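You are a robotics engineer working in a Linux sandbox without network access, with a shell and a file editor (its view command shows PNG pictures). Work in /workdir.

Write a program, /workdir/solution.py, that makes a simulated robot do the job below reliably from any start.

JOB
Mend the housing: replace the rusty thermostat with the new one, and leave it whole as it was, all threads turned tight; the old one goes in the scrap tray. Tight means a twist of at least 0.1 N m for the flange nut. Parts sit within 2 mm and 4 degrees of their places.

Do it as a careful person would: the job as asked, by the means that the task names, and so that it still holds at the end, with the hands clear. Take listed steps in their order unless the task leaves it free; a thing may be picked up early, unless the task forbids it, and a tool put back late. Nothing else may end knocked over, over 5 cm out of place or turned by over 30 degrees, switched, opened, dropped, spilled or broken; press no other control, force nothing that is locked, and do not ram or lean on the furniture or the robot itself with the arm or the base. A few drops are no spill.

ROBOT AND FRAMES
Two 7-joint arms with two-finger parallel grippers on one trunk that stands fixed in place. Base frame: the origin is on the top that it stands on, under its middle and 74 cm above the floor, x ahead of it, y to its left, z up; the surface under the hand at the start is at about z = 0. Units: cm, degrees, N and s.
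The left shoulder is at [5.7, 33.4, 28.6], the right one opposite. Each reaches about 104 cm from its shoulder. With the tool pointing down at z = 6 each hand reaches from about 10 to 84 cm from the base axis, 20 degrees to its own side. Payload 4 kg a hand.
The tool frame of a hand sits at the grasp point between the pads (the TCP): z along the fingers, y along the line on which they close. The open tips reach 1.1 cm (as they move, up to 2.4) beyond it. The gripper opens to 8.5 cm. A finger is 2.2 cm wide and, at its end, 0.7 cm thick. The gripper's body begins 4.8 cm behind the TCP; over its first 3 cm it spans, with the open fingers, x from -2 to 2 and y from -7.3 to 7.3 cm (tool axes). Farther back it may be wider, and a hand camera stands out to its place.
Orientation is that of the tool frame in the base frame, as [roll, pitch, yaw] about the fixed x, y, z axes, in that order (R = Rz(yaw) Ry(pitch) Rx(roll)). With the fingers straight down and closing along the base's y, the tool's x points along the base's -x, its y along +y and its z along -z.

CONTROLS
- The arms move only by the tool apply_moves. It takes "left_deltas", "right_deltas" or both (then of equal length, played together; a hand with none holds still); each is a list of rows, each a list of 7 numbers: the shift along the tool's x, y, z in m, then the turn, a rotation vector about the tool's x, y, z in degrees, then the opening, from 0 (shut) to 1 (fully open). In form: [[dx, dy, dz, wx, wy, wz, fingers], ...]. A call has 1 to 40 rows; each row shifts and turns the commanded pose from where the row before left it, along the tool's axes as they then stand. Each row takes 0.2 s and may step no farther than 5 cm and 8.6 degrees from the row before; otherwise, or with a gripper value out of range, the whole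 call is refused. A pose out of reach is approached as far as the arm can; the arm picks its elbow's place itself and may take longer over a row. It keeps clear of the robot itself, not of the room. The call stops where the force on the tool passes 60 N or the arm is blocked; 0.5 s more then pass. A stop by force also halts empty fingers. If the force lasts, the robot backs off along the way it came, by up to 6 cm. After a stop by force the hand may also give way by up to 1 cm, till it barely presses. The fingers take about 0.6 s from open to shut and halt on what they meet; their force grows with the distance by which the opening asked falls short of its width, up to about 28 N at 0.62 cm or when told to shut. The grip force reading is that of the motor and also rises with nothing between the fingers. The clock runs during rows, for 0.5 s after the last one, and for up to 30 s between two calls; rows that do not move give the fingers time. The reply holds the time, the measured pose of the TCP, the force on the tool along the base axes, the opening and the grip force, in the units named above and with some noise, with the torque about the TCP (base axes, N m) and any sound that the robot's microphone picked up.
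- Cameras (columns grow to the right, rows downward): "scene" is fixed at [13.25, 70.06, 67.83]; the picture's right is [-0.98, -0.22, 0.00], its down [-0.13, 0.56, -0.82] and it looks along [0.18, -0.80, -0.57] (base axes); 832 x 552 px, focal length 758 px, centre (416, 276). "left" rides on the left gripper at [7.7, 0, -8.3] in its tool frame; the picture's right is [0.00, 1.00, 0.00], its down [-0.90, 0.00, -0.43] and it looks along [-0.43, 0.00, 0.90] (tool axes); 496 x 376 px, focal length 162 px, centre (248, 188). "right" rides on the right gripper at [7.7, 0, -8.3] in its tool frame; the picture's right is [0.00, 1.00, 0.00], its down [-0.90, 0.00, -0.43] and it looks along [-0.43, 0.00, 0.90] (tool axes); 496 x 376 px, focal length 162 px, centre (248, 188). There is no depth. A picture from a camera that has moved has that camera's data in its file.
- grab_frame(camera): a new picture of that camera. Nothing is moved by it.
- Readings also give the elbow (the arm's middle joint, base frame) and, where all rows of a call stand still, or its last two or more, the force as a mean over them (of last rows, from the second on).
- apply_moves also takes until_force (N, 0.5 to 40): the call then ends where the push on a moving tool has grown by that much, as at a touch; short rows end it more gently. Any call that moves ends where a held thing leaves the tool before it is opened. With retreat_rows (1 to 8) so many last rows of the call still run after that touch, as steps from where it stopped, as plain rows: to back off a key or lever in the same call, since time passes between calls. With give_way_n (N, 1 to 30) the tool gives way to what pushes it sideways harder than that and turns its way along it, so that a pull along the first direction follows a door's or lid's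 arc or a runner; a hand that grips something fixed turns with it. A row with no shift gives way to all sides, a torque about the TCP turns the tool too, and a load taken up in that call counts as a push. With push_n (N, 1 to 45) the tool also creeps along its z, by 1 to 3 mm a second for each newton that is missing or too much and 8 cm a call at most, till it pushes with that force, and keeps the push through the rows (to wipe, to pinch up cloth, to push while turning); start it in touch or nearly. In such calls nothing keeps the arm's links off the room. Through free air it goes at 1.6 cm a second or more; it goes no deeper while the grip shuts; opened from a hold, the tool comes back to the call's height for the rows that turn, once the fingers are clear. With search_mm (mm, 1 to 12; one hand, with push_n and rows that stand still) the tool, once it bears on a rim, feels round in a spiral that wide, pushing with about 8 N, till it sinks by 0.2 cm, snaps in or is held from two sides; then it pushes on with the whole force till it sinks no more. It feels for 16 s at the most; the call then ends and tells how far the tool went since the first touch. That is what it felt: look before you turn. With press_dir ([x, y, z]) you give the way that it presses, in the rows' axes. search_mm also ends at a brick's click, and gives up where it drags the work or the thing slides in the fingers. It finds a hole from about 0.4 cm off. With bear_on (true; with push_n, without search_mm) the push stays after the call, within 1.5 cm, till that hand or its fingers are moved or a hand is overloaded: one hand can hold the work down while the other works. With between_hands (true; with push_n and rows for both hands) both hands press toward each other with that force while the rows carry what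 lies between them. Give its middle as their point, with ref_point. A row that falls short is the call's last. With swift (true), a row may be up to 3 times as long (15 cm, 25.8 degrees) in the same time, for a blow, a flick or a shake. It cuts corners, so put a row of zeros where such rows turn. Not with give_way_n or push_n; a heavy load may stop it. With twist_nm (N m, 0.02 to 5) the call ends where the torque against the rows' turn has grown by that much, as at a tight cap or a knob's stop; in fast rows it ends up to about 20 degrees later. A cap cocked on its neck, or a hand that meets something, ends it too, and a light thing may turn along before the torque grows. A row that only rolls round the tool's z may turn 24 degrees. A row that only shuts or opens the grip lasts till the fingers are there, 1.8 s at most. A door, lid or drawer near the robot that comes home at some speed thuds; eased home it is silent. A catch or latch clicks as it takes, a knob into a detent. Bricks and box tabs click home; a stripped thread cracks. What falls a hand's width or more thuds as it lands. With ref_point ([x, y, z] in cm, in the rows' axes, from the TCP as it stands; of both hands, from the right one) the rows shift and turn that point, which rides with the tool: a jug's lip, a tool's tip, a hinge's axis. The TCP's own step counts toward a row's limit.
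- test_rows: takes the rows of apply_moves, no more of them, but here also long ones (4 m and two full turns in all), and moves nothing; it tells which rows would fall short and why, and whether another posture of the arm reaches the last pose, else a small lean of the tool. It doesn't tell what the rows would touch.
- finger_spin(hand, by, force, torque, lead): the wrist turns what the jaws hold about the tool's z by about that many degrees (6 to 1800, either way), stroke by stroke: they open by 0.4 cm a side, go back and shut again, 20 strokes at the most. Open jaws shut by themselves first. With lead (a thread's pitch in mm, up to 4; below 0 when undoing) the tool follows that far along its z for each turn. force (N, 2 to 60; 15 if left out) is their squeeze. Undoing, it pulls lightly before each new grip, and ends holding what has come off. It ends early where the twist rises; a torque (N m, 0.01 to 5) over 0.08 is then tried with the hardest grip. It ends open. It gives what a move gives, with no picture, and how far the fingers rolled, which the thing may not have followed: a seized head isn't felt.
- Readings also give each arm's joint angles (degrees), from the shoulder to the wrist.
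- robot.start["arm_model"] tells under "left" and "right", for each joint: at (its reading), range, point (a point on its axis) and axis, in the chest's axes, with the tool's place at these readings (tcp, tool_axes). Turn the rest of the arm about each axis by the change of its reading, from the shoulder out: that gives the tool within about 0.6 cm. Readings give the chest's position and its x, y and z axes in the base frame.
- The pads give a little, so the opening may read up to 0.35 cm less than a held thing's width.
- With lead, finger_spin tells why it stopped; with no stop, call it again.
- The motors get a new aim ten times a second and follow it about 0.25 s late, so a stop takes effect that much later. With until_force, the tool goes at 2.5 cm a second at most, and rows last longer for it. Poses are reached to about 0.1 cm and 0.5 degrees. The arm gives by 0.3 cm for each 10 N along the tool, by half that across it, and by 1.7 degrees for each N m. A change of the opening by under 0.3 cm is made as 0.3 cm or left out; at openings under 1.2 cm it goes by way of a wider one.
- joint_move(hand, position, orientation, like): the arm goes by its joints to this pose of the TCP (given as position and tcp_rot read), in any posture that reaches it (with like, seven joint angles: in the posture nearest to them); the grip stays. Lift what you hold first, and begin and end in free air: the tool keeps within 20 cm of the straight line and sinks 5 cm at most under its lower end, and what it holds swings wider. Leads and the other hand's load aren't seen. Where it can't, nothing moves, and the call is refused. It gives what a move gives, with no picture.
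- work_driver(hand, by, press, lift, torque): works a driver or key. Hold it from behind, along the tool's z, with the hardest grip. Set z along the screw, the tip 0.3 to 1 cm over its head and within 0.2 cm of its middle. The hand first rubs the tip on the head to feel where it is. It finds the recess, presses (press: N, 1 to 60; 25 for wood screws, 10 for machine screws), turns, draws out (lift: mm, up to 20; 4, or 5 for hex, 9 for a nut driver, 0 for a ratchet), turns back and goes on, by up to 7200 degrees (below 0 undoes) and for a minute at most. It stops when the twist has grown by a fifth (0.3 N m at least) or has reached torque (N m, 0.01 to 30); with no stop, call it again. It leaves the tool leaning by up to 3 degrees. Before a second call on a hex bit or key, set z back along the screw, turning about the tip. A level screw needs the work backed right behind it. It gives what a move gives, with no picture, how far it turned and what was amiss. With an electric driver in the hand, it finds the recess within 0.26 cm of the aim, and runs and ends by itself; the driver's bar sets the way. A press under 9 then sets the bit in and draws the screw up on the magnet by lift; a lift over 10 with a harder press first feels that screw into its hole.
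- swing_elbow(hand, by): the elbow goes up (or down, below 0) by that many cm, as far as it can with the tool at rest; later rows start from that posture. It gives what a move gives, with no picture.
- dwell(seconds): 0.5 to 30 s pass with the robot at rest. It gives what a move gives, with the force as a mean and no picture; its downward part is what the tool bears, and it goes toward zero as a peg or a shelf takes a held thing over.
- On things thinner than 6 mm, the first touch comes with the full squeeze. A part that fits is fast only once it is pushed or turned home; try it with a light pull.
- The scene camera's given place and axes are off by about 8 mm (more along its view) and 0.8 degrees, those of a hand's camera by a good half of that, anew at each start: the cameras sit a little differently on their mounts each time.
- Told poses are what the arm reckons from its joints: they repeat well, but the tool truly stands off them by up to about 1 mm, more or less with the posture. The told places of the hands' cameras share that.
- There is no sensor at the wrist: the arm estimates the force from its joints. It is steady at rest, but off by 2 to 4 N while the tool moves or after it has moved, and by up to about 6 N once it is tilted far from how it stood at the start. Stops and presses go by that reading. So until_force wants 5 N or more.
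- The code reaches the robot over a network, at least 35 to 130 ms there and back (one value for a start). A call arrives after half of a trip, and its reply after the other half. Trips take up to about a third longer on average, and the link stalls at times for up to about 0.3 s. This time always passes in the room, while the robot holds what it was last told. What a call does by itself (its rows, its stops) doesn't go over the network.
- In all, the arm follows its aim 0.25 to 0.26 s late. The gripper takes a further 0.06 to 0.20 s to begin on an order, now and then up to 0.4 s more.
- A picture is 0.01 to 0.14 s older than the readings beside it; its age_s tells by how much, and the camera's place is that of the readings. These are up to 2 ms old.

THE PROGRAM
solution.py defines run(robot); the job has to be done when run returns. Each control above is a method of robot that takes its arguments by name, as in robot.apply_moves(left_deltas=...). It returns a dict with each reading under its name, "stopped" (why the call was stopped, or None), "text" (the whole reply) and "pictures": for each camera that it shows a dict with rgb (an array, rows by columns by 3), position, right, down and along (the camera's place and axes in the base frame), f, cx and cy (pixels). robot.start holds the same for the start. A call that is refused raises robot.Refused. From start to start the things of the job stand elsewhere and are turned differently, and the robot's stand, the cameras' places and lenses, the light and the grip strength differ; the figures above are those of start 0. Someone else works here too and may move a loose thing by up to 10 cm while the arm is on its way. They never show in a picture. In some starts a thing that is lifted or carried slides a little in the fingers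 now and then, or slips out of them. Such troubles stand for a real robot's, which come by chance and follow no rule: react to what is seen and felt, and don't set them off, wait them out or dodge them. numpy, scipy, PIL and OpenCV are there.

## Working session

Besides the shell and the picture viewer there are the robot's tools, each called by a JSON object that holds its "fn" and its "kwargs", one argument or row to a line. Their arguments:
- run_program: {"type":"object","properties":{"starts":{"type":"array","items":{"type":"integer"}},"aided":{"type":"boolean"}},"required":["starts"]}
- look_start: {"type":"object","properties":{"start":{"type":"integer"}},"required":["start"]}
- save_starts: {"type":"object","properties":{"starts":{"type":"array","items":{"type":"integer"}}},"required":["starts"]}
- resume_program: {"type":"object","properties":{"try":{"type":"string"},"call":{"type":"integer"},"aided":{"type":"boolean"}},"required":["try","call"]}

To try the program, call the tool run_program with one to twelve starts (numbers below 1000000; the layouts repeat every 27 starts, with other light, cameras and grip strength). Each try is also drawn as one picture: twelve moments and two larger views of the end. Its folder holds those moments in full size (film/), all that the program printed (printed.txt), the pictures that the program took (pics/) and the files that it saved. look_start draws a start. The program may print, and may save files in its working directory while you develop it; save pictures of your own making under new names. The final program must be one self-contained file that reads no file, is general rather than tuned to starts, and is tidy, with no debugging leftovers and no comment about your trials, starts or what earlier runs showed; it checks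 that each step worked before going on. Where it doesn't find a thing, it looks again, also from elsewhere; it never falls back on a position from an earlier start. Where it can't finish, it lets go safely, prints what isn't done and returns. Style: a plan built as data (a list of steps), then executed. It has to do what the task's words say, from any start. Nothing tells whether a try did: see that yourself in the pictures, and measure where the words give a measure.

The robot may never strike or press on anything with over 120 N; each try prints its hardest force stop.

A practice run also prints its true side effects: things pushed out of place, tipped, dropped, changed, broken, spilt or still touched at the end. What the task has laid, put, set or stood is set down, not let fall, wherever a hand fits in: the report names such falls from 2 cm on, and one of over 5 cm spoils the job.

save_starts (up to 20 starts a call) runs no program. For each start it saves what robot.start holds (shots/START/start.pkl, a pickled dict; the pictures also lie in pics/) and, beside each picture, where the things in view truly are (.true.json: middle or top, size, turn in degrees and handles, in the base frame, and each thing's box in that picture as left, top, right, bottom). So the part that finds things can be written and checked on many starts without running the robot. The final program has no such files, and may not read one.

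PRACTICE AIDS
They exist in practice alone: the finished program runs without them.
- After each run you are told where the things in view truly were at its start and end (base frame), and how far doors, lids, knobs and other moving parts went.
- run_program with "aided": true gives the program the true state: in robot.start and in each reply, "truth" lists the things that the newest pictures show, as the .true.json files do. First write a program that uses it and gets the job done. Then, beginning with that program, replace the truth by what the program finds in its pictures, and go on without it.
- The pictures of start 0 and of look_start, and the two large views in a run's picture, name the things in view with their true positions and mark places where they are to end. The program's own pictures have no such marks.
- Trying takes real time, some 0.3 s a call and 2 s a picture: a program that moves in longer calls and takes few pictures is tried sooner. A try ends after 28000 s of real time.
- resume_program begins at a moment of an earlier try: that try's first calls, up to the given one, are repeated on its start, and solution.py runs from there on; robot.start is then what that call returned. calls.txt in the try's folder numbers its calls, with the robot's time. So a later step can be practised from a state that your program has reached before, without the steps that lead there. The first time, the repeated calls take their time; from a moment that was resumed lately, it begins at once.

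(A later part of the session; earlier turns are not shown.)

```bash
cd /workdir && wc -l src/*.py dev/harness.py && cat src/a_base.py src/b_vision.py src/c_parts.py
```

```text
   96 src/a_base.py
  196 src/b_vision.py
  174 src/c_parts.py
  143 src/c_sight.py
  163 src/d_arm.py
  260 src/e_bench.py
  392 src/f_job.py
  165 dev/harness.py
 1589 total
"""Change the thermostat of a coolant housing. Lengths are in cm, angles in degrees."""

from contextlib import suppress
from dataclasses import dataclass, field, replace
from functools import lru_cache, partial
from itertools import product

import cv2
import numpy as np
from scipy.ndimage import maximum_filter1d
from scipy.optimize import least_squares
from scipy.spatial import ConvexHull, cKDTree
from scipy.spatial.transform import Rotation


class Trouble(Exception):
    """A step went wrong in a way that another attempt may mend."""


# ---------------------------------------------------------------- geometry

def wrap(angle, period=360.0):
    return (angle + period / 2) % period - period / 2


def turned(vector):
    return cv2.Rodrigues(np.radians(np.asarray(vector, float)))[0]


def turn_of(rotation):
    return Rotation.from_matrix(rotation).as_rotvec(degrees=True)


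def pose(place=(0, 0, 0), turn=(0, 0, 0)):
    """A 4 x 4 pose from a place and a rotation vector or matrix."""
    result = np.eye(4)
    result[:3, :3] = turn if np.ndim(turn) == 2 else turned(turn)
    result[:3, 3] = place
    return result


def standing(place, yaw=0.0):
    return pose(place, (0, 0, yaw))


def pointing_down(place, yaw=0.0):
    """A tool pose with the fingers down; at yaw 0 the camera is on the side of -x."""
    return standing(place, yaw) @ pose(turn=(0, 180, 0))


def shifted(frame, by):
    return pose(by) @ frame


def raised(frame, by):
    return shifted(frame, (0, 0, by))


def placed(frame, points):
    return np.asarray(points, float) @ np.swapaxes(frame[..., :3, :3], -1, -2) + (
        frame[..., None, :3, 3] if frame.ndim > 2 else frame[:3, 3])


def yaw_of(frame):
    return np.degrees(np.arctan2(-frame[0, 1], frame[1, 1]))


def tilt_of(frame):
    return np.degrees(np.arccos(np.clip(frame[..., 2, 2], -1, 1)))


def aligned(axis):
    """A rotation matrix that takes z to this axis."""
    return Rotation.align_vectors([axis], [(0, 0, 1)])[0].as_matrix()


def backed(tool, by):
    return tool @ pose((0, 0, -by))


def apart(first, second):
    """The distance and the angle between two poses."""
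    return (np.linalg.norm(first[:3, 3] - second[:3, 3]),
            np.linalg.norm(turn_of(first[:3, :3].T @ second[:3, :3])))


def between(start, end, count):
    """Evenly spaced poses after `start`, up to `end`."""
    shift, turn = end[:3, 3] - start[:3, 3], turn_of(start[:3, :3].T @ end[:3, :3])
    return [pose(start[:3, 3] + share * shift, start[:3, :3] @ turned(share * turn))
            for share in np.linspace(0, 1, count + 1)[1:]]


def ring(radius, centre, count=16):
    angle = np.linspace(0, 2 * np.pi, count, endpoint=False)
    return np.c_[np.cos(angle), np.sin(angle), 0 * angle] * radius + centre


# ---------------------------------------------------------------- pictures

def ramp(values, zero, one):
    return np.clip((values - zero) / (one - zero), 0, 1)


class View:
    """A picture of a hand camera, in channels that are zero on the bare wooden top."""

    def __init__(self, picture, tool, width, mount):
        axes = np.array([picture["right"], picture["down"], picture["along"]]).T
        self.told = pose(picture["position"], Rotation.from_matrix(axes).as_matrix())
        self.focal = picture["f"]
        self.centre = np.array([picture["cx"], picture["cy"]]) - 0.5
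        self.tool, self.width = tool, width
        rgb = np.asarray(picture["rgb"], np.float32)
        logs = np.log(cv2.GaussianBlur(rgb, (0, 0), 0.7) + 8)
        red, yellow = logs[..., 0] - logs[..., 1], logs[..., 1] - logs[..., 2]
        light = np.log(rgb.mean(axis=2) + 8)
        wood = (abs(red - 0.27) < 0.14) & (abs(yellow - 0.36) < 0.14) & (light > 3.9)
        if not wood.any():
            wood[:] = True
        red, yellow, light = (c - np.median(c[wood]) for c in (red, yellow, light))
        foreign = ramp(np.hypot(red, yellow), 0.07, 0.2)
        rust = ramp(np.hypot(red - 0.18, yellow + 0.14), 0.15, 0.08) * ramp(light, -0.1, -0.3)
        self.channels = {
            "redness": red, "yellowness": yellow, "light": light,
            "foreign": foreign, "wood": 1 - foreign,
            "red": ramp(red - yellow, 0.15, 0.4) * ramp(red, 0.0, 0.1),
            "green": ramp(-red, 0.35, 0.6),
            "grey": ramp(np.hypot(red + 0.18, yellow + 0.24), 0.24, 0.1),
            "black": ramp(light, -0.7, -1.3), "rust": rust,
            "rubber": ramp(light, -0.6, -0.9) * foreign * ramp(red, 0.05, -0.05),
            "brass": ramp(yellow - red, 0.08, 0.22) * ramp(red, -0.4, -0.3)}
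        self.remount(mount)
        self.channels["seen"] = self.outside_fingers(light.shape)

    def remount(self, mount):
        self.camera = self.told @ pose(mount[:3], mount[3:])

    def depth(self, points):
        return (points - self.camera[:3, 3]) @ self.camera[:3, 2]

    def pixels(self, points):
        local = (points - self.camera[:3, 3]) @ self.camera[:3, :3]
        return local[..., :2] / np.maximum(local[..., 2:], 0.5) * self.focal + self.centre

    def outline(self, corners):
        """The pixels of the corners of a convex body, cut off where it passes the camera."""
        depth = self.depth(corners) - 1
        front, back = depth > 0, depth <= 0
        share = depth[front, None] / (depth[front, None] - depth[back])
        cuts = corners[front, None] + share[..., None] * (corners[back] - corners[front, None])
        return self.pixels(np.r_[corners[front], cuts.reshape(-1, 3)])

    def outside_fingers(self, shape):
        pad, tip = self.width / 2, fingertip(self.width) - 0.2
        outline = [(0, -4.8), (0.73 * pad - 0.1, -4.2), (0.73 * pad - 0.1, 0.75 * tip - 2), (pad - 0.15, tip),
                   (pad + 0.8, tip), (pad + 0.8, tip - 0.8), (pad + 1.4, tip - 0.9), (pad + 1.45, tip - 3.6),
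                   (pad + 3.3, tip - 4.1), (6.2 + 0.3 * pad, -6), (9, -8.2), (0, -8.2)]
        seen = np.ones(shape, np.float32)
        for side in (1, -1):
            corners = self.pixels(placed(self.tool, [(1.1, side * y, z) for y, z in outline]))
            cv2.fillPoly(seen, [np.round(corners).astype(np.int32)], 0)
        return seen

    def sample(self, points, *names):
        """The named channels at an array (rows, columns, 3) of points."""
        at = self.pixels(points).astype(np.float32)
        return [cv2.remap(self.channels[name], at, None, cv2.INTER_LINEAR) for name in names]


@dataclass
class Edge:
    """A line on a part across which a channel falls by about `step` along the normals."""
    channel: str
    step: float
    points: np.ndarray
    normals: np.ndarray
    reach: float = 0.15
    weight: float = 1.0
    signed: bool = True

    def shown(self, views, poses, slack):
        across = self.normals * np.clip(slack, min(0.15, self.reach), self.reach)
        points = placed(poses, np.r_[self.points - across, self.points + across])
        total, share = 0.0, 0.0
        for view in views:
            (inner, outer), (seen_in, seen_out) = (
                np.hsplit(values, 2) for values in view.sample(points, self.channel, "seen"))
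            seen = seen_in * seen_out
            fall = (np.tanh((inner - outer) / self.step) * seen).mean(axis=1)
            total += fall if self.signed else abs(fall)
            share += 0.85 * seen.mean(axis=1) + 0.15
        return total / share


@dataclass
class Patch:
    """Points of a part that show one colour in all views, or, if they can be hidden, in some."""
    channel: str
    points: np.ndarray
    weight: float = 1.0
    hideable: bool = False

    def shown(self, views, poses, slack):
        points = placed(poses, self.points)
        values, seen = np.swapaxes([view.sample(points, self.channel, "seen") for view in views], 0, 1)
        if self.hideable:
            return (values * seen).max(axis=0).mean(axis=1)
        return ((values * seen).sum(axis=0) / (0.9 * seen + 0.1).sum(axis=0)).mean(axis=1)


def round_edge(channel, step, radius, centre, count=24, **options):
    return Edge(channel, step, ring(radius, centre, count), ring(1, 0, count), **options)


def straight_edge(channel, step, start, end, normal, count=6, **options):
    points = np.linspace(start, end, 2 * count + 1)[1::2]
    return Edge(channel, step, points, np.tile(np.array(normal, float), (count, 1)), **options)


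def border(low, high, z, count=5):
    """Points along the sides of a level rectangle."""
    corners = [(low[0], low[1], z), (high[0], low[1], z), (high[0], high[1], z), (low[0], high[1], z)]
    return np.concatenate([np.linspace(corners[i - 1], corners[i], count, endpoint=False) for i in range(4)])


def agreement(looks, views, poses, slack=0.0):
    """How well these edges and patches show in the views, up to 1, for each pose of an array."""
    total = sum(look.weight * look.shown(views, poses, slack) for look in looks)
    return total / sum(look.weight for look in looks)


def varied(frame, changes, pivot):
    """The pose with each change: a shift, and a turn about the pivot that it carries, both in base axes."""
    poses = np.tile(frame @ pose(pivot), (len(changes), 1, 1))
    poses[:, :3, 3] += changes[:, :3]
    poses[:, :3, :3] = Rotation.from_rotvec(changes[:, 3:], degrees=True).as_matrix() @ frame[:3, :3]
    return poses @ pose(np.negative(pivot))


def best_of(scored):
    return max(scored, key=lambda item: item[-1])


def climb(score, frame, spread, rounds=14, count=160, pivot=(0, 0, 0)):
    """The best pose near `frame` and its score, by drawing poses from an ever narrower cloud."""
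    random = np.random.default_rng(0)
    spread = np.array(spread, float)
    mean, cover = np.zeros(6), np.eye(6)
    for _ in range(rounds):
        draws = random.multivariate_normal(mean, cover, count, method="eigh")
        slack = 1.5 * (spread * np.sqrt(cover.diagonal()))[:3].max()
        best = draws[np.argsort(-score(varied(frame, draws * spread, pivot), slack))[:max(count // 10, 10)]]
        mean, cover = best.mean(axis=0), 0.2 * cover + 0.8 * (best - mean).T @ (best - mean) / len(best)
    found = varied(frame, (mean * spread)[None], pivot)
    return found[0], score(found, 0.0)[0]


def fit(looks, views, frame, spread):
    """The pose near `frame` where the looks show best, and its score."""
    score = partial(agreement, looks, views)
    return best_of(climb(score, frame, np.multiply(spread, scale)) for scale in (1, 0.25))


def search(looks, views, places, yaws, spacing):
    """The best upright pose among the given places and yaws, and its score."""
    places = places.reshape(-1, 3)
    poses = np.tile([standing((0, 0, 0), yaw) for yaw in yaws], (len(places), 1, 1))
    poses[:, :3, 3] = np.repeat(places, len(yaws), axis=0)
    scores = np.concatenate([agreement(looks, views, poses[at:at + 8000], spacing)
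                             for at in range(0, len(poses), 8000)])
    spread = (spacing / 2, spacing / 2, 0, 0, 0, (yaws[1] - yaws[0]) / 2)
    found = []
    for _ in range(4):
        best = poses[scores.argmax()]
        found.append(fit(looks, views, best, spread))
        scores[np.linalg.norm(poses[:, :3, 3] - best[:3, 3], axis=1) < 3 * spacing] = -1
    return best_of(found)


def lattice(low, high, spacing, z=0.0):
    x, y = np.meshgrid(*(np.arange(a, b + spacing / 2, spacing) for a, b in zip(low, high)), indexing="ij")
    return np.dstack([x, y, np.full(x.shape, z)])


def around(place, reach, spacing):
    return lattice(place[:2] - reach, place[:2] + reach, spacing, place[2])


def fingertip(width):
    """How far the fingertips reach beyond the TCP at this opening."""
    return 2.45 - 1.4 * (max(width, 0) / 8.5) ** 2.3


# ---------------------------------------------------------------- the parts

def block(low, high):
    return np.array(list(product(*zip(low, high))), float)


def cone(start, end, radius, end_radius=None):
    circle = ring(1, 0) @ aligned(np.subtract(end, start)).T
    return np.r_[radius * circle + start, (end_radius or radius) * circle + end]


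def post(low, high, radius, top_radius=None, x=0.0, y=0.0):
    return cone((x, y, low), (x, y, high), radius, top_radius)


def skin(corners, spacing):
    """Points on and just under the surface of the convex body with these corners."""
    spans = [np.linspace(a, b, int(np.ceil((b - a) / spacing)) + 1) for a, b in zip(corners.min(0), corners.max(0))]
    points = np.stack(np.meshgrid(*spans), axis=-1).reshape(-1, 3)
    planes = np.unique(ConvexHull(corners).equations.round(4), axis=0)
    outside = (points @ planes[:, :3].T + planes[:, 3]).max(axis=1)
    return np.r_[corners, points[(outside < 0.01) & (outside > -spacing)]]


def dark_ring(radius, centre, normal, count=6):
    """Points round a centre, each with the way that it faces."""
    return np.c_[ring(radius, 0, count) @ aligned(normal).T + centre, np.tile(normal, (count, 1))]


def rim(channel, step, corners, count=6, **options):
    """The sides of a level polygon whose corners run anticlockwise."""
    sides = [straight_edge(channel, step, start, end, np.cross(end - start, (0, 0, 1)) / np.linalg.norm(end - start), count)
             for start, end in zip(corners, np.roll(corners, -1, axis=0))]
    return Edge(channel, step, np.concatenate([side.points for side in sides]),
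                np.concatenate([side.normals for side in sides]), **options)


@dataclass(eq=False)
class Kind:
    """A kind of thing, in a frame at the middle of its foot."""
    pieces: dict                                    # convex bodies, by their colour
    looks: list = field(default_factory=list)       # what shows when it stands upright
    least: float = 0.6                              # the agreement of these looks that counts as seen
    turn_looks: list = field(default_factory=list)  # what shows the turn of a round part
    period: float = 360.0                           # the turn after which it looks the same
    marks: np.ndarray = None                        # dark points, with the ways that they face
    grip_height: float = 0.0                        # the TCP's height and the width for a grip from above
    grip_width: float = 0.0
    play: float = 0.0                               # how much wider the fingers open to take it
    handles: tuple = ()                             # centre, axis and width of round stretches to hold it by

    def __post_init__(self):
        self.bodies = [piece for pieces in self.pieces.values() for piece in pieces]
        self.corners = np.concatenate(self.bodies)
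        self.solid = np.concatenate([skin(body, 0.2 if np.ptp(body) < 25 else 0.4) for body in self.bodies])
        self.middle = 0.43 * (self.corners.min(axis=0) + self.corners.max(axis=0))
        self.radius = np.linalg.norm(self.corners - self.middle, axis=1).max()

    def rests(self):
        """The turns in which it can lie on a level top, grouped by their tilt; upside down is told by touch."""
        planes, groups = ConvexHull(self.corners).equations, {}
        feet = self.middle - planes[:, :3] * (planes @ np.r_[self.middle, 1])[:, None]
        overhang = (feet @ planes[:, :3].T + planes[:, 3]).max(axis=1)
        for down in planes[(overhang < 0.01 * self.radius) & (planes[:, 2] < 0.99), :3]:
            turn = aligned(-down).T
            group = groups.setdefault(round(tilt_of(turn) / 22.5), [])
            if all(turn[2] @ other[2] < 0.95 for other in group):
                group.append(turn)
        return groups.values()


STUD_Y, STUD_TOP, NECK_TOP, BOSS_HEIGHT, SEAT_Z, TRAY_FLOOR = 4.8, 10.7, 7.5, 2.4, 4.7, 0.4
NUT_HEIGHT, NUT_FLANGE = 1.1, 1.7
STUDS = (STUD_Y, -STUD_Y)
BOLTS = [(x, y, 0.55) for x in (5.88, -4.87) for y in (8.87, -8.87)]
ARCH = [(-1.9, 3.0), (-0.6, 4.6), (0.6, 4.6), (1.9, 3.0)]
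EASEL = np.array([(x, y, z) for y in (-21.2, 21.2) for x, z in ((-9.65, 0), (5, 26.5), (9.65, 0))])
CAGE, SEAL, DISC = post(0, 2.45, 1.6), post(2.45, 2.8, 2.7), post(2.45, 2.8, 2.4)
BRIDGE = np.array([(x, y, z) for x, z in ARCH for y in (0.6, -0.6)])


def flange(low, high):
    return np.concatenate([post(low, high, 3.0), *(post(low, high, 1.1, y=y) for y in STUDS)])


TRUNK = Kind({"any": [post(0, 50, 5, x=6, y=33), post(0, 50, 5, x=6, y=-33), post(0, 50, 5)]})

LEAFLET = Kind(
    pieces={"any": [1.04 * EASEL]},
    looks=[Patch("foreign", EASEL[0] + border((0.03, 0.02), (0.6, 0.98), 0, 8)[:, :2] @ (EASEL[[1, 3]] - EASEL[0])),
           straight_edge("foreign", 0.7, EASEL[0], EASEL[3], (-1, 0, 0), 16, reach=2.0),
           *(straight_edge("foreign", 0.7, EASEL[at], EASEL[at + 1], (0, side, 0), 8, reach=2.0, weight=0.5)
             for at, side in ((0, -1), (3, 1)))],
    least=0.3)

HOUSING = Kind(
    pieces={"red": [block((-6, -10, 0), (7, 10, 0.5))],
            "grey": [block((-3.75, -7.3, 0.5), (4.7, 7.3, 4)), post(4, NECK_TOP, 3.45), flange(4, NECK_TOP),
                     *(post(NECK_TOP, STUD_TOP, 0.4, y=y) for y in STUDS),
                     cone((0.85, -7.3, 2.3), (0.85, -11.9, 2.3), 1.0)],
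            "any": [cone((0, 7.3, 2.3), (0, 11.3, 2.3), 1.2)]},
    looks=[Patch("red", border((-5.4, -9.4), (6.4, 9.4), 0.4), hideable=True),
           Patch("wood", border((-7, -11), (8, 11), 0), 0.5, hideable=True),
           Patch("grey", np.r_[border((-3, -6.5), (4, 6.5), 3, 4), np.linspace((0, 0, 8), (0, 0, 14), 3),
                               np.linspace((-1, 0, 14), (-5, 0, 14), 4)]),
           Patch("green", ring(0.3, (0, 10.6, 2.3), 4), 0.5, hideable=True)])

TRAY = Kind(
    pieces={"red": [block((-7, -5.5, 0), (7, 5.5, TRAY_FLOOR)),
                    *(block((-7, side * 5.1, 0), (7, side * 5.5, 3)) for side in (1, -1)),
                    *(block((side * 6.6, -5.5, 0), (side * 7, 5.5, 3)) for side in (1, -1))]},
    looks=[Patch("red", border((-6.5, -5), (6.5, 5), 1.5)), Patch("foreign", border((-4, -3), (4, 3), 0.5, 3), 0.5),
           Patch("wood", border((-7.6, -6.1), (7.6, 6.1), 1.5), hideable=True),
           rim("redness", 0.3, border((-7, -5.5), (7, 5.5), 3, 1), reach=1.0)],
    least=0.55, period=180)

NUT = Kind(
    pieces={"brass": [post(0, 0.2, NUT_FLANGE / 2), post(0.2, NUT_HEIGHT, 0.7)]},
    looks=[round_edge("brass", 0.7, 0.75, (0, 0, 0.55), 12, reach=0.6),
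           Patch("brass", ring(0.35, (0, 0, 0.55), 6), 0.5),
           round_edge("light", -0.8, 0.38, (0, 0, NUT_HEIGHT), 16)],
    least=0.45, turn_looks=[rim("redness", -0.08, ring(0.75, (0, 0, NUT_HEIGHT), 6), 4, reach=0.08)], period=60,
    marks=np.r_[dark_ring(0.2, (0, 0, NUT_HEIGHT), (0, 0, 1)), dark_ring(0.2, (0, 0, 0), (0, 0, -1))],
    grip_height=2.75, grip_width=1.28, play=1.3, handles=[((0, 0, 0.5), (0, 0, 1), NUT_FLANGE)])

OUTLET = Kind(
    pieces={"grey": [post(0, 0.6, 3.45), flange(0, 0.6), post(0.6, 2, 2.8), post(2, 4, 2.8, 1.5),
                     np.r_[post(4, 5.2, 1.5), cone((-0.4, 0, 6.1), (-0.5, 0, 6.2), 1.5),
                           cone((-1.3, 0, 6.5), (-1.4, 0, 6.5), 1.5)],
                     cone((-1.3, 0, 6.5), (-5.85, 0, 6.5), 1.5, 1.6),
                     *(post(0, BOSS_HEIGHT, 1.1, y=y) for y in STUDS)]},
    looks=[Patch("grey", np.r_[ring(2.2, (0, 0, 2), 8), np.linspace((0, -5, 1.5), (0, 5, 1.5), 6),
                               np.linspace((-1, 0, 6.5), (-5.3, 0, 6.5), 6)]),
           *(straight_edge("grey", 0.7, (-1.5, side * 1.5, 6.5), (-5.5, side * 1.5, 6.5), (0, side, 0),
                           reach=0.8, weight=0.25) for side in (1, -1)),
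           *(round_edge("light", -0.6, 0.45, (0, y, BOSS_HEIGHT), 16, weight=0.75) for y in STUDS)],
    least=0.75,
    marks=np.concatenate([dark_ring(0.8, (-5.85, 0, 6.5), (-1, 0, 0)),
                          *(dark_ring(0.2, (0, y, z), (0, 0, up), 3) for y in STUDS for z, up in ((0, -1), (BOSS_HEIGHT, 1)))]),
    grip_height=6.7, grip_width=3.0, play=2.1,
    handles=[((-2.5, 0, 6.5), (1, 0, 0), 3.1), ((0, 0, 5.2), (0, 0, 1), 3.1)])

THERMOSTAT = Kind(
    pieces={"brass": [CAGE], "rubber": [SEAL], "grey": [BRIDGE, DISC]},
    looks=[round_edge("light", 0.6, 2.39, (0, 0, 2.8), 32), round_edge("light", -0.6, 2.68, (0, 0, 2.7), 32, weight=0.5),
           round_edge("foreign", 0.7, 2.7, (0, 0, 2.7), 16, reach=0.7)],
    least=0.45,
    turn_looks=[*(straight_edge("light", 0.12, (a[0], side * 0.6, a[1]), (b[0], side * 0.6, b[1]), (0, side, 0),
                                signed=False) for side in (1, -1) for a, b in zip(ARCH, ARCH[1:])),
                *(straight_edge("light", 0.12, (side * 0.6, -0.6, 4.6), (side * 0.6, 0.6, 4.6), (side, 0, 0),
                                signed=False) for side in (1, -1))],
    period=180,
    marks=np.r_[dark_ring(2.55, (0, 0, 2.8), (0, 0, 1), 16), dark_ring(2.55, (0, 0, 2.45), (0, 0, -1), 16),
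                np.c_[ring(2.65, (0, 0, 2.6)), ring(1, 0)]],
    grip_height=5.6, grip_width=1.2, play=1.8, handles=[((0, 0, 2.6), (0, 0, 1), 5.4), ((0, 0, 1), (0, 0, 1), 3.2)])

RUSTY = replace(
    THERMOSTAT, pieces={"rust": [CAGE, BRIDGE, DISC], "rubber": [SEAL]},
    looks=[round_edge("rust", 0.7, 2.39, (0, 0, 2.8), 32, reach=0.7),
           round_edge("light", -0.4, 2.68, (0, 0, 2.7), 32, weight=0.5),
           Patch("rust", np.r_[ring(1.8, (0, 0, 2.8), 12), ring(0.4, (0, 0, 3.5), 4)], 0.5)])


@dataclass(eq=False)
class Thing:
    """A thing on the bench; `home` is its pose in the housing, and `fitted` says that it sits there or is a fixture."""
    name: str
    kind: Kind
    home: np.ndarray = None
    fitted: bool = False
    pose: np.ndarray = None
    known: bool = False
```

```bash
cd /workdir && cat src/c_sight.py src/d_arm.py
```

```text
# ---------------------------------------------------------------- parts in pictures

def alike(kind, frame, period=None):
    """The poses that a part can't tell from this one."""
    return [frame @ pose(turn=(0, 0, yaw)) for yaw in np.arange(0, 360, period or kind.period)]


def refit(kind, views, frame, shift, rise=0.0):
    """The exact pose of an upright part near `frame`, and its score."""
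    found, score = fit(kind.looks, views, frame, (shift, shift, rise, 0, 0, 0 if kind.turn_looks else 8 * shift))
    if kind.turn_looks:
        poses = found @ np.array([pose(turn=(0, 0, yaw)) for yaw in np.arange(-kind.period / 2, kind.period / 2, 2)])
        found = poses[agreement(kind.turn_looks, views, poses).argmax()]
    return found, score


def silhouette(outlines, shape):
    """A mask of convex bodies, each given by the pixels of its corners."""
    mask = np.zeros(shape, np.uint8)
    for corners in filter(len, outlines):
        cv2.fillConvexPoly(mask, cv2.convexHull(np.int32(16 * corners)), 1, shift=4)
    return mask


def signs(view, kind, others):
    """How much each pixel speaks for (1) or against (-1) a part of this kind, given the other things."""
    def covered(*colours):
        outlines = [view.outline(placed(other.pose, body)) for other in others
                    for colour in colours or other.kind.pieces for body in other.kind.pieces.get(colour, ())]
        return cv2.dilate(silhouette(outlines, wood.shape), np.ones((5, 5), np.uint8))

    wood = view.channels["wood"]
    sign = np.max([view.channels[colour] * (1 - covered(colour, "any")) for colour in kind.pieces], axis=0)
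    return np.float32((sign - (1 - sign) * np.where(covered(), 0.15, 0.2 + 0.8 * wood)) * view.channels["seen"])


def is_gone(view, thing, others):
    """Whether the view shows bare wood over much of the outline that a thing would have."""
    if view.sample(placed(thing.pose, [[thing.kind.middle]]), "seen")[0] < 1:
        return False
    sign = signs(view, thing.kind, others)
    mask = silhouette([view.outline(placed(thing.pose, body)) for body in thing.kind.bodies], sign.shape)
    inside = sign[cv2.erode(mask, np.ones((5, 5), np.uint8)) > 0]
    return (inside < -0.7).sum() > 0.25 * len(inside) + 20


def blob_scores(kind, views, others, places):
    """How clearly each place of a lattice shows a blob of a part's colours and size that no other thing explains."""
    scores, sights = 0.0, 0.5
    for view in views:
        view.channels["signs"] = signs(view, kind, others)
        core, halo = (np.array([view.sample(places + offset, "signs", "seen")
                                for offset in offsets * kind.radius @ view.camera[:3, :3].T])
                      for offsets in (np.r_[ring(0.2, 0, 3), ring(0.45, 0, 6)], ring(1.4, 0, 10)))
        sign, seen = core.mean(axis=0)
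        scores += (sign - np.maximum(halo[:, 0], 0).mean(axis=0)) * seen
        sights += seen
    return scores / sights


class Likeness:
    """Scores the poses of a part near a place by its outline and its dark marks, up to about 1."""
    SIZE = 64

    def __init__(self, kind, views, others, place):
        self.kind, self.windows = kind, []
        scale = self.SIZE / (3.6 * kind.radius + 1)
        self.area = scale ** 2 * ConvexHull(kind.corners).area / 4
        for view in views:
            zoom = scale * view.depth(place) / view.focal
            corner = self.SIZE / 2 - zoom * view.pixels(place)
            window = cv2.warpAffine(signs(view, kind, others), np.c_[zoom * np.eye(2), corner], (self.SIZE,) * 2)
            self.windows.append((view, zoom, corner, window))

    def __call__(self, poses, slack=0.0):
        kind, total = self.kind, 0.0
        corners, ends = placed(poses, kind.corners), np.cumsum([len(body) for body in kind.bodies])[:-1]
        marks, normals = placed(poses, kind.marks[:, :3]), kind.marks[:, 3:] @ np.swapaxes(poses[:, :3, :3], 1, 2)
        for view, zoom, corner, window in self.windows:
            bodies = np.split(view.pixels(corners) * zoom + corner, ends, axis=1)
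            masks = np.array([silhouette(outlines, window.shape).ravel() for outlines in zip(*bodies)])
            toward = view.camera[:3, 3] - marks
            facing = ramp((normals * toward).sum(axis=2) / np.linalg.norm(toward, axis=2), 0, 0.6)
            black, seen = view.sample(marks, "black", "seen")
            total += masks @ window.ravel() / self.area + (facing * seen * (black - 0.3)).mean(axis=1)
        return total / len(self.windows)


def match_shape(kind, views, others, place):
    """The resting pose of a part with its middle near `place` that explains the views best, and its score."""
    score = Likeness(kind, views, others, place)
    support, shift, found = place[2] - kind.middle[2], 0.1 + 0.15 * kind.radius, []
    spread = np.array((shift, shift, 0.1 if support < 1 else 0.4, 0, 0, 12))
    for turns in kind.rests():
        seeds = np.array([pose(spot, turned((0, 0, yaw)) @ turn) @ pose(-kind.middle) for turn in turns
                          for yaw in range(0, 360, 20) for spot in [place, *ring(1.5 * shift, place, 6)]])
        seeds[:, 2, 3] += support - placed(seeds, kind.corners)[..., 2].min(axis=1)
        frame, _ = best_of(climb(score, seeds[at], spread, 6, 50, kind.middle) for at in np.argsort(-score(seeds))[:8])
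        found.append(climb(score, frame, spread / 2, 8, 80, kind.middle))
    frame, value = best_of(found)
    if tilt_of(frame) > 1:
        frame, value = climb(score, frame, (shift / 4, shift / 4, shift / 4, 3, 3, 3), 8, 80, kind.middle)
    return frame, value


def dark_spot(view, channel, centre, inner, outer, reach):
    """The place, level with `centre`, where the channel is lowest against its surroundings."""
    for half, spacing in ((reach, 0.1), (0.12, 0.015)):
        places = around(centre, half, spacing).reshape(-1, 1, 3)
        (outside,), (inside,) = (view.sample(places + ring(radius, 0), channel) for radius in (outer, inner))
        contrast = np.tanh((outside - inside) / 0.5)
        scores = contrast.mean(axis=1) - 0.5 * contrast.std(axis=1)
        centre = places[scores.argmax(), 0]
    return centre, scores.max()


def calibrate(views, housing):
    """The camera's mount and the housing's pose that put the bolts and studs where the views show them."""
    marks = [*((bolt, "redness", 0.4, 0.95, 0.4) for bolt in BOLTS),
             *(((0, y, STUD_TOP), "yellowness", 0.15, 0.55, 0.2) for y in STUDS)]

    def misses(unknowns):
        for view in views:
            view.remount(unknowns[:6])
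        frame = standing((*unknowns[6:8], 0), unknowns[8])
        return np.r_[np.ravel([view.pixels(placed(frame, mark)) - pixel for view, mark, pixel in sightings]),
                     0.2 * unknowns[:6]]

    unknowns = np.r_[np.zeros(6), housing[:2, 3], yaw_of(housing)]
    for reach, scale in ((1.3, 1.5), (0.4, 0.4)):
        sightings = []
        for view, (mark, channel, inner, outer, least) in product(views, marks):
            place, score = dark_spot(view, channel, placed(housing, mark), inner, outer, reach)
            if score > least:
                sightings.append((view, mark, view.pixels(place)))
        unknowns = least_squares(misses, unknowns, loss="cauchy", f_scale=scale).x
        housing = standing((*unknowns[6:8], 0), unknowns[8])
        matched = (np.linalg.norm(misses(unknowns)[:-6].reshape(-1, 2), axis=1) < 1).sum()
    if matched < 2 * len(views):
        raise Trouble("the bolts and studs of the housing don't show clearly")
    return unknowns[:6], housing


# ---------------------------------------------------------------- the arms

FULL_WIDTH, ROW_TURN, MOST_ROWS, TOUCH, PITCH_MM = 8.5, 8.0, 40, 6.0, 1.25
EASY_JOINTS = np.array([(-140, 140), (-110, 110), (-90, 90), (28, 143), (-140, 140), (8, 112), (-165, 165)])


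@lru_cache
def gripper_solid(width):
    """Points of the fingers, the palm, the camera and the wrist in the tool's frame."""
    pad, tip = width / 2, fingertip(width)
    finger = np.concatenate([skin(block((-1.1, pad, tip - 0.9), (1.1, pad + 0.75, tip)), 0.4),
                             skin(block((-1.1, pad, tip - 3.8), (1.1, pad + 1.3, tip - 0.9)), 0.6),
                             skin(block((-2, pad, -6), (2, pad + 3.1, tip - 4.1)), 1.0),
                             skin(block((-2, 0, -8), (2, 6 + 0.15 * width, -5.2)), 1.0)])
    return np.concatenate([finger, finger * (1, -1, 1), skin(block((3, -2.3, -11), (10.8, 2.3, -7.2)), 1.2),
                           skin(block((4, -4.5, -21), (8, 4.5, -16)), 2.0),
                           *(ring(5, (0, 0, z), 20) for z in np.arange(-36, -8, 2))])


class Arm:
    """One arm: its readings, its reach and its moves."""

    def __init__(self, robot, side):
        self.robot, self.side, self.sign = robot, side, 1 if side == "left" else -1
        model = robot.start["arm_model"][side]
        points = np.array([*model["point"], model["tcp"]]) + robot.start["chest position"]
        self.shoulder = np.r_[points[0, :2], points[1, 2]]
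        self.links = np.linalg.norm(np.diff(points[1::2], axis=0), axis=1)
        self.mount, self.trim = np.zeros(6), np.zeros(3)
        self.load, self.grip, self.unreached = None, None, []
        self.opening = FULL_WIDTH
        self.read(robot.start)

    @property
    def held(self):
        """The load's pose in the tool's frame."""
        return np.linalg.inv(self.grip.pose)

    def retrim(self, by):
        self.trim, self.tool, self.aim = self.trim + by, shifted(self.tool, by), shifted(self.aim, by)

    def order(self, control, **arguments):
        try:
            return control(**arguments)
        except self.robot.Refused as refusal:
            raise Trouble(f"the {self.side} arm refused a move: {refusal}") from refusal

    def read(self, reply, aim=None):
        """Take in a reply. The motors' aim is only nudged by the reading while the tool follows it closely."""
        place, turn, self.joints, self.width = (
            reply[f"{self.side}_{name}"] for name in ("position", "tcp_rot", "joint angles", "gripper_width"))
        self.tool = pose(place + self.trim, Rotation.from_euler("xyz", turn, degrees=True).as_matrix())
        self.stopped = reply["stopped"] or ""
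        followed = aim is not None and not self.stopped and np.less(apart(aim, self.tool), (0.4, 2)).all()
        self.aim = between(aim, self.tool, 4)[0] if followed else self.tool

    def look(self):
        picture = self.order(self.robot.grab_frame, camera=self.side)["pictures"][self.side]
        return View({**picture, "position": picture["position"] + self.trim}, self.tool, self.width, self.mount)

    def bearing(self, place):
        return np.degrees(np.arctan2(place[1] - self.shoulder[1], place[0] - self.shoulder[0]))

    def facing(self, place, yaw=0.0):
        """The tool pointing down, at this yaw from the middle of the wrist's range."""
        return pointing_down(place, self.bearing(place) + 180 + yaw)

    def posture(self, tool):
        """The joint angles that reach a tool pose with the elbow up."""
        upper, fore, hand = self.links
        wrist = tool[:3, 3] - hand * tool[:3, 2]
        span, bearing = wrist - self.shoulder, self.bearing(wrist)
        elbow = np.arccos(np.clip((span @ span - upper ** 2 - fore ** 2) / (2 * upper * fore), -1, 1))
        rise = np.arctan2(np.hypot(*span[:2]), span[2]) - np.arctan2(fore * np.sin(elbow), upper + fore * np.cos(elbow))
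        rest = (turned((0, 0, bearing)) @ turned((0, np.degrees(rise + elbow), 0))).T @ tool[:3, :3]
        swivel, bend, roll = np.degrees([np.arctan2(rest[1, 2], rest[0, 2]), np.arccos(np.clip(rest[2, 2], -1, 1)),
                                         np.arctan2(rest[2, 1], -rest[2, 0])])
        return np.array([-self.sign * bearing, np.degrees(rise), 0, np.degrees(elbow), self.sign * swivel, bend,
                         wrap(180 + self.sign * roll)])

    def strain(self, tool):
        """Near zero where the arm reaches a pose with ease, infinite where it doesn't reach it."""
        used = abs(self.posture(tool) - EASY_JOINTS.mean(axis=1)) / (np.ptp(EASY_JOINTS, axis=1) / 2)
        failures = sum(distance < 6 and angle < 25 for distance, angle in (apart(tool, u) for u in self.unreached))
        return np.inf if used.max() > 1 else 4 * (used ** 6).sum() + 10 * failures

    def drawn_in(self, tool):
        """The pose, moved toward the arm's base as far as the arm's length demands."""
        upper, fore, hand = self.links
        span = tool[:3, 3] - hand * tool[:3, 2] - self.shoulder
        farthest = np.sqrt((0.98 * (upper + fore)) ** 2 - span[2] ** 2)
        return shifted(tool, span * (1, 1, 0) * min(farthest / np.hypot(*span[:2]) - 1, 0))

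    def arc(self, end, stride, samples):
        """Poses round the arm's base from the tool to `end`, so many to a row, turning the way the wrist can."""
        start = self.aim
        bearing, radii = self.bearing(start[:3, 3]), [np.hypot(*(p[:2, 3] - self.shoulder[:2])) for p in (start, end)]
        sweep = self.bearing(end[:3, 3]) - bearing
        turn = start[:3, :3].T @ turned((0, 0, -sweep)) @ end[:3, :3]
        needed = self.sign * (self.posture(end)[6] - self.joints[6])
        roll = needed + wrap(np.degrees(np.arctan2(turn[1, 0] - turn[0, 1], turn[0, 0] + turn[1, 1])) - needed)
        lean = turn_of(turn @ turned((0, 0, -roll)))
        rows = max(1.1 * apart(start, end)[0] / stride, (abs(sweep - roll) + np.linalg.norm(lean)) / (ROW_TURN - 0.2), 1)
        poses = []
        for share in np.linspace(0, 1, int(np.ceil(rows)) * samples + 1):
            place = turned((0, 0, bearing + share * sweep)) @ (np.interp(share, (0, 1), radii), 0, 0) + self.shoulder
            poses.append(pose((*place[:2], np.interp(share, (0, 1), (start[2, 3], end[2, 3]))),
                              turned((0, 0, share * sweep)) @ start[:3, :3] @ turned(share * lean)
                              @ turned((0, 0, share * roll))))
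        return np.array(poses)

    def send(self, poses, stride, **options):
        """Play the rows that lead through the poses, till they end or are stopped."""
        while poses:
            steps = [self.aim]
            for target in poses:
                distance, angle = apart(steps[-1], target)
                steps += between(steps[-1], target, int(np.ceil(max(distance / stride, angle / ROW_TURN, 1))))
            steps, poses = steps[:MOST_ROWS + 1], steps[MOST_ROWS + 1:]
            changes = np.linalg.inv(steps[:-1]) @ steps[1:]
            rows = np.c_[changes[:, :3, 3] / 100, turn_of(changes[:, :3, :3]), [self.opening / FULL_WIDTH] * len(changes)]
            self.read(self.order(self.robot.apply_moves, **{f"{self.side}_deltas": rows.tolist()}, **options), steps[-1])
            if self.load and (self.width < 0.6 or "left the tool" in self.stopped):
                self.lose_load()
            if self.stopped:
                return

    def lose_load(self):
        lost, self.load = self.load, None
        lost.pose, lost.known = self.tool @ self.held, False
        raise Trouble(f"the {lost.name} slipped out")

    def go(self, *poses, stride=4.8):
        self.send(poses, stride)
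        if not self.stopped and apart(self.tool, poses[-1])[0] > 0.25:
            self.send(poses[-1:], stride)
        if np.greater(apart(self.tool, poses[-1]), (0.8, 4)).any():
            self.unreached.append(poses[-1])
            raise Trouble(f"the {self.side} hand didn't arrive: {self.stopped or 'out of reach'}")

    def feel(self, target, stride, force=TOUCH):
        """Move toward a pose till something resists; tells whether it did."""
        self.send([target], stride, until_force=force)
        return bool(self.stopped)

    def open_to(self, width):
        self.opening = min(width, FULL_WIDTH)
        self.send([self.aim] * 2, 1.0)

    def spin(self, by, **options):
        """Turn a nut stroke by stroke along its thread; tells how far the fingers rolled."""
        reply = self.order(self.robot.finger_spin, hand=self.side, by=by, lead=np.sign(by) * PITCH_MM, **options)
        self.read(reply)
        self.opening = self.width
        return abs(reply["fingers rolled"])

    def straighten(self, target):
        """Go by the joints to a pose in free air, with the elbow up."""
        turn = Rotation.from_matrix(target[:3, :3]).as_euler("xyz", degrees=True)
        self.read(self.order(self.robot.joint_move, hand=self.side, position=(target[:3, 3] - self.trim).tolist(),
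                             orientation=turn.tolist(), like=self.posture(target).tolist()))
```

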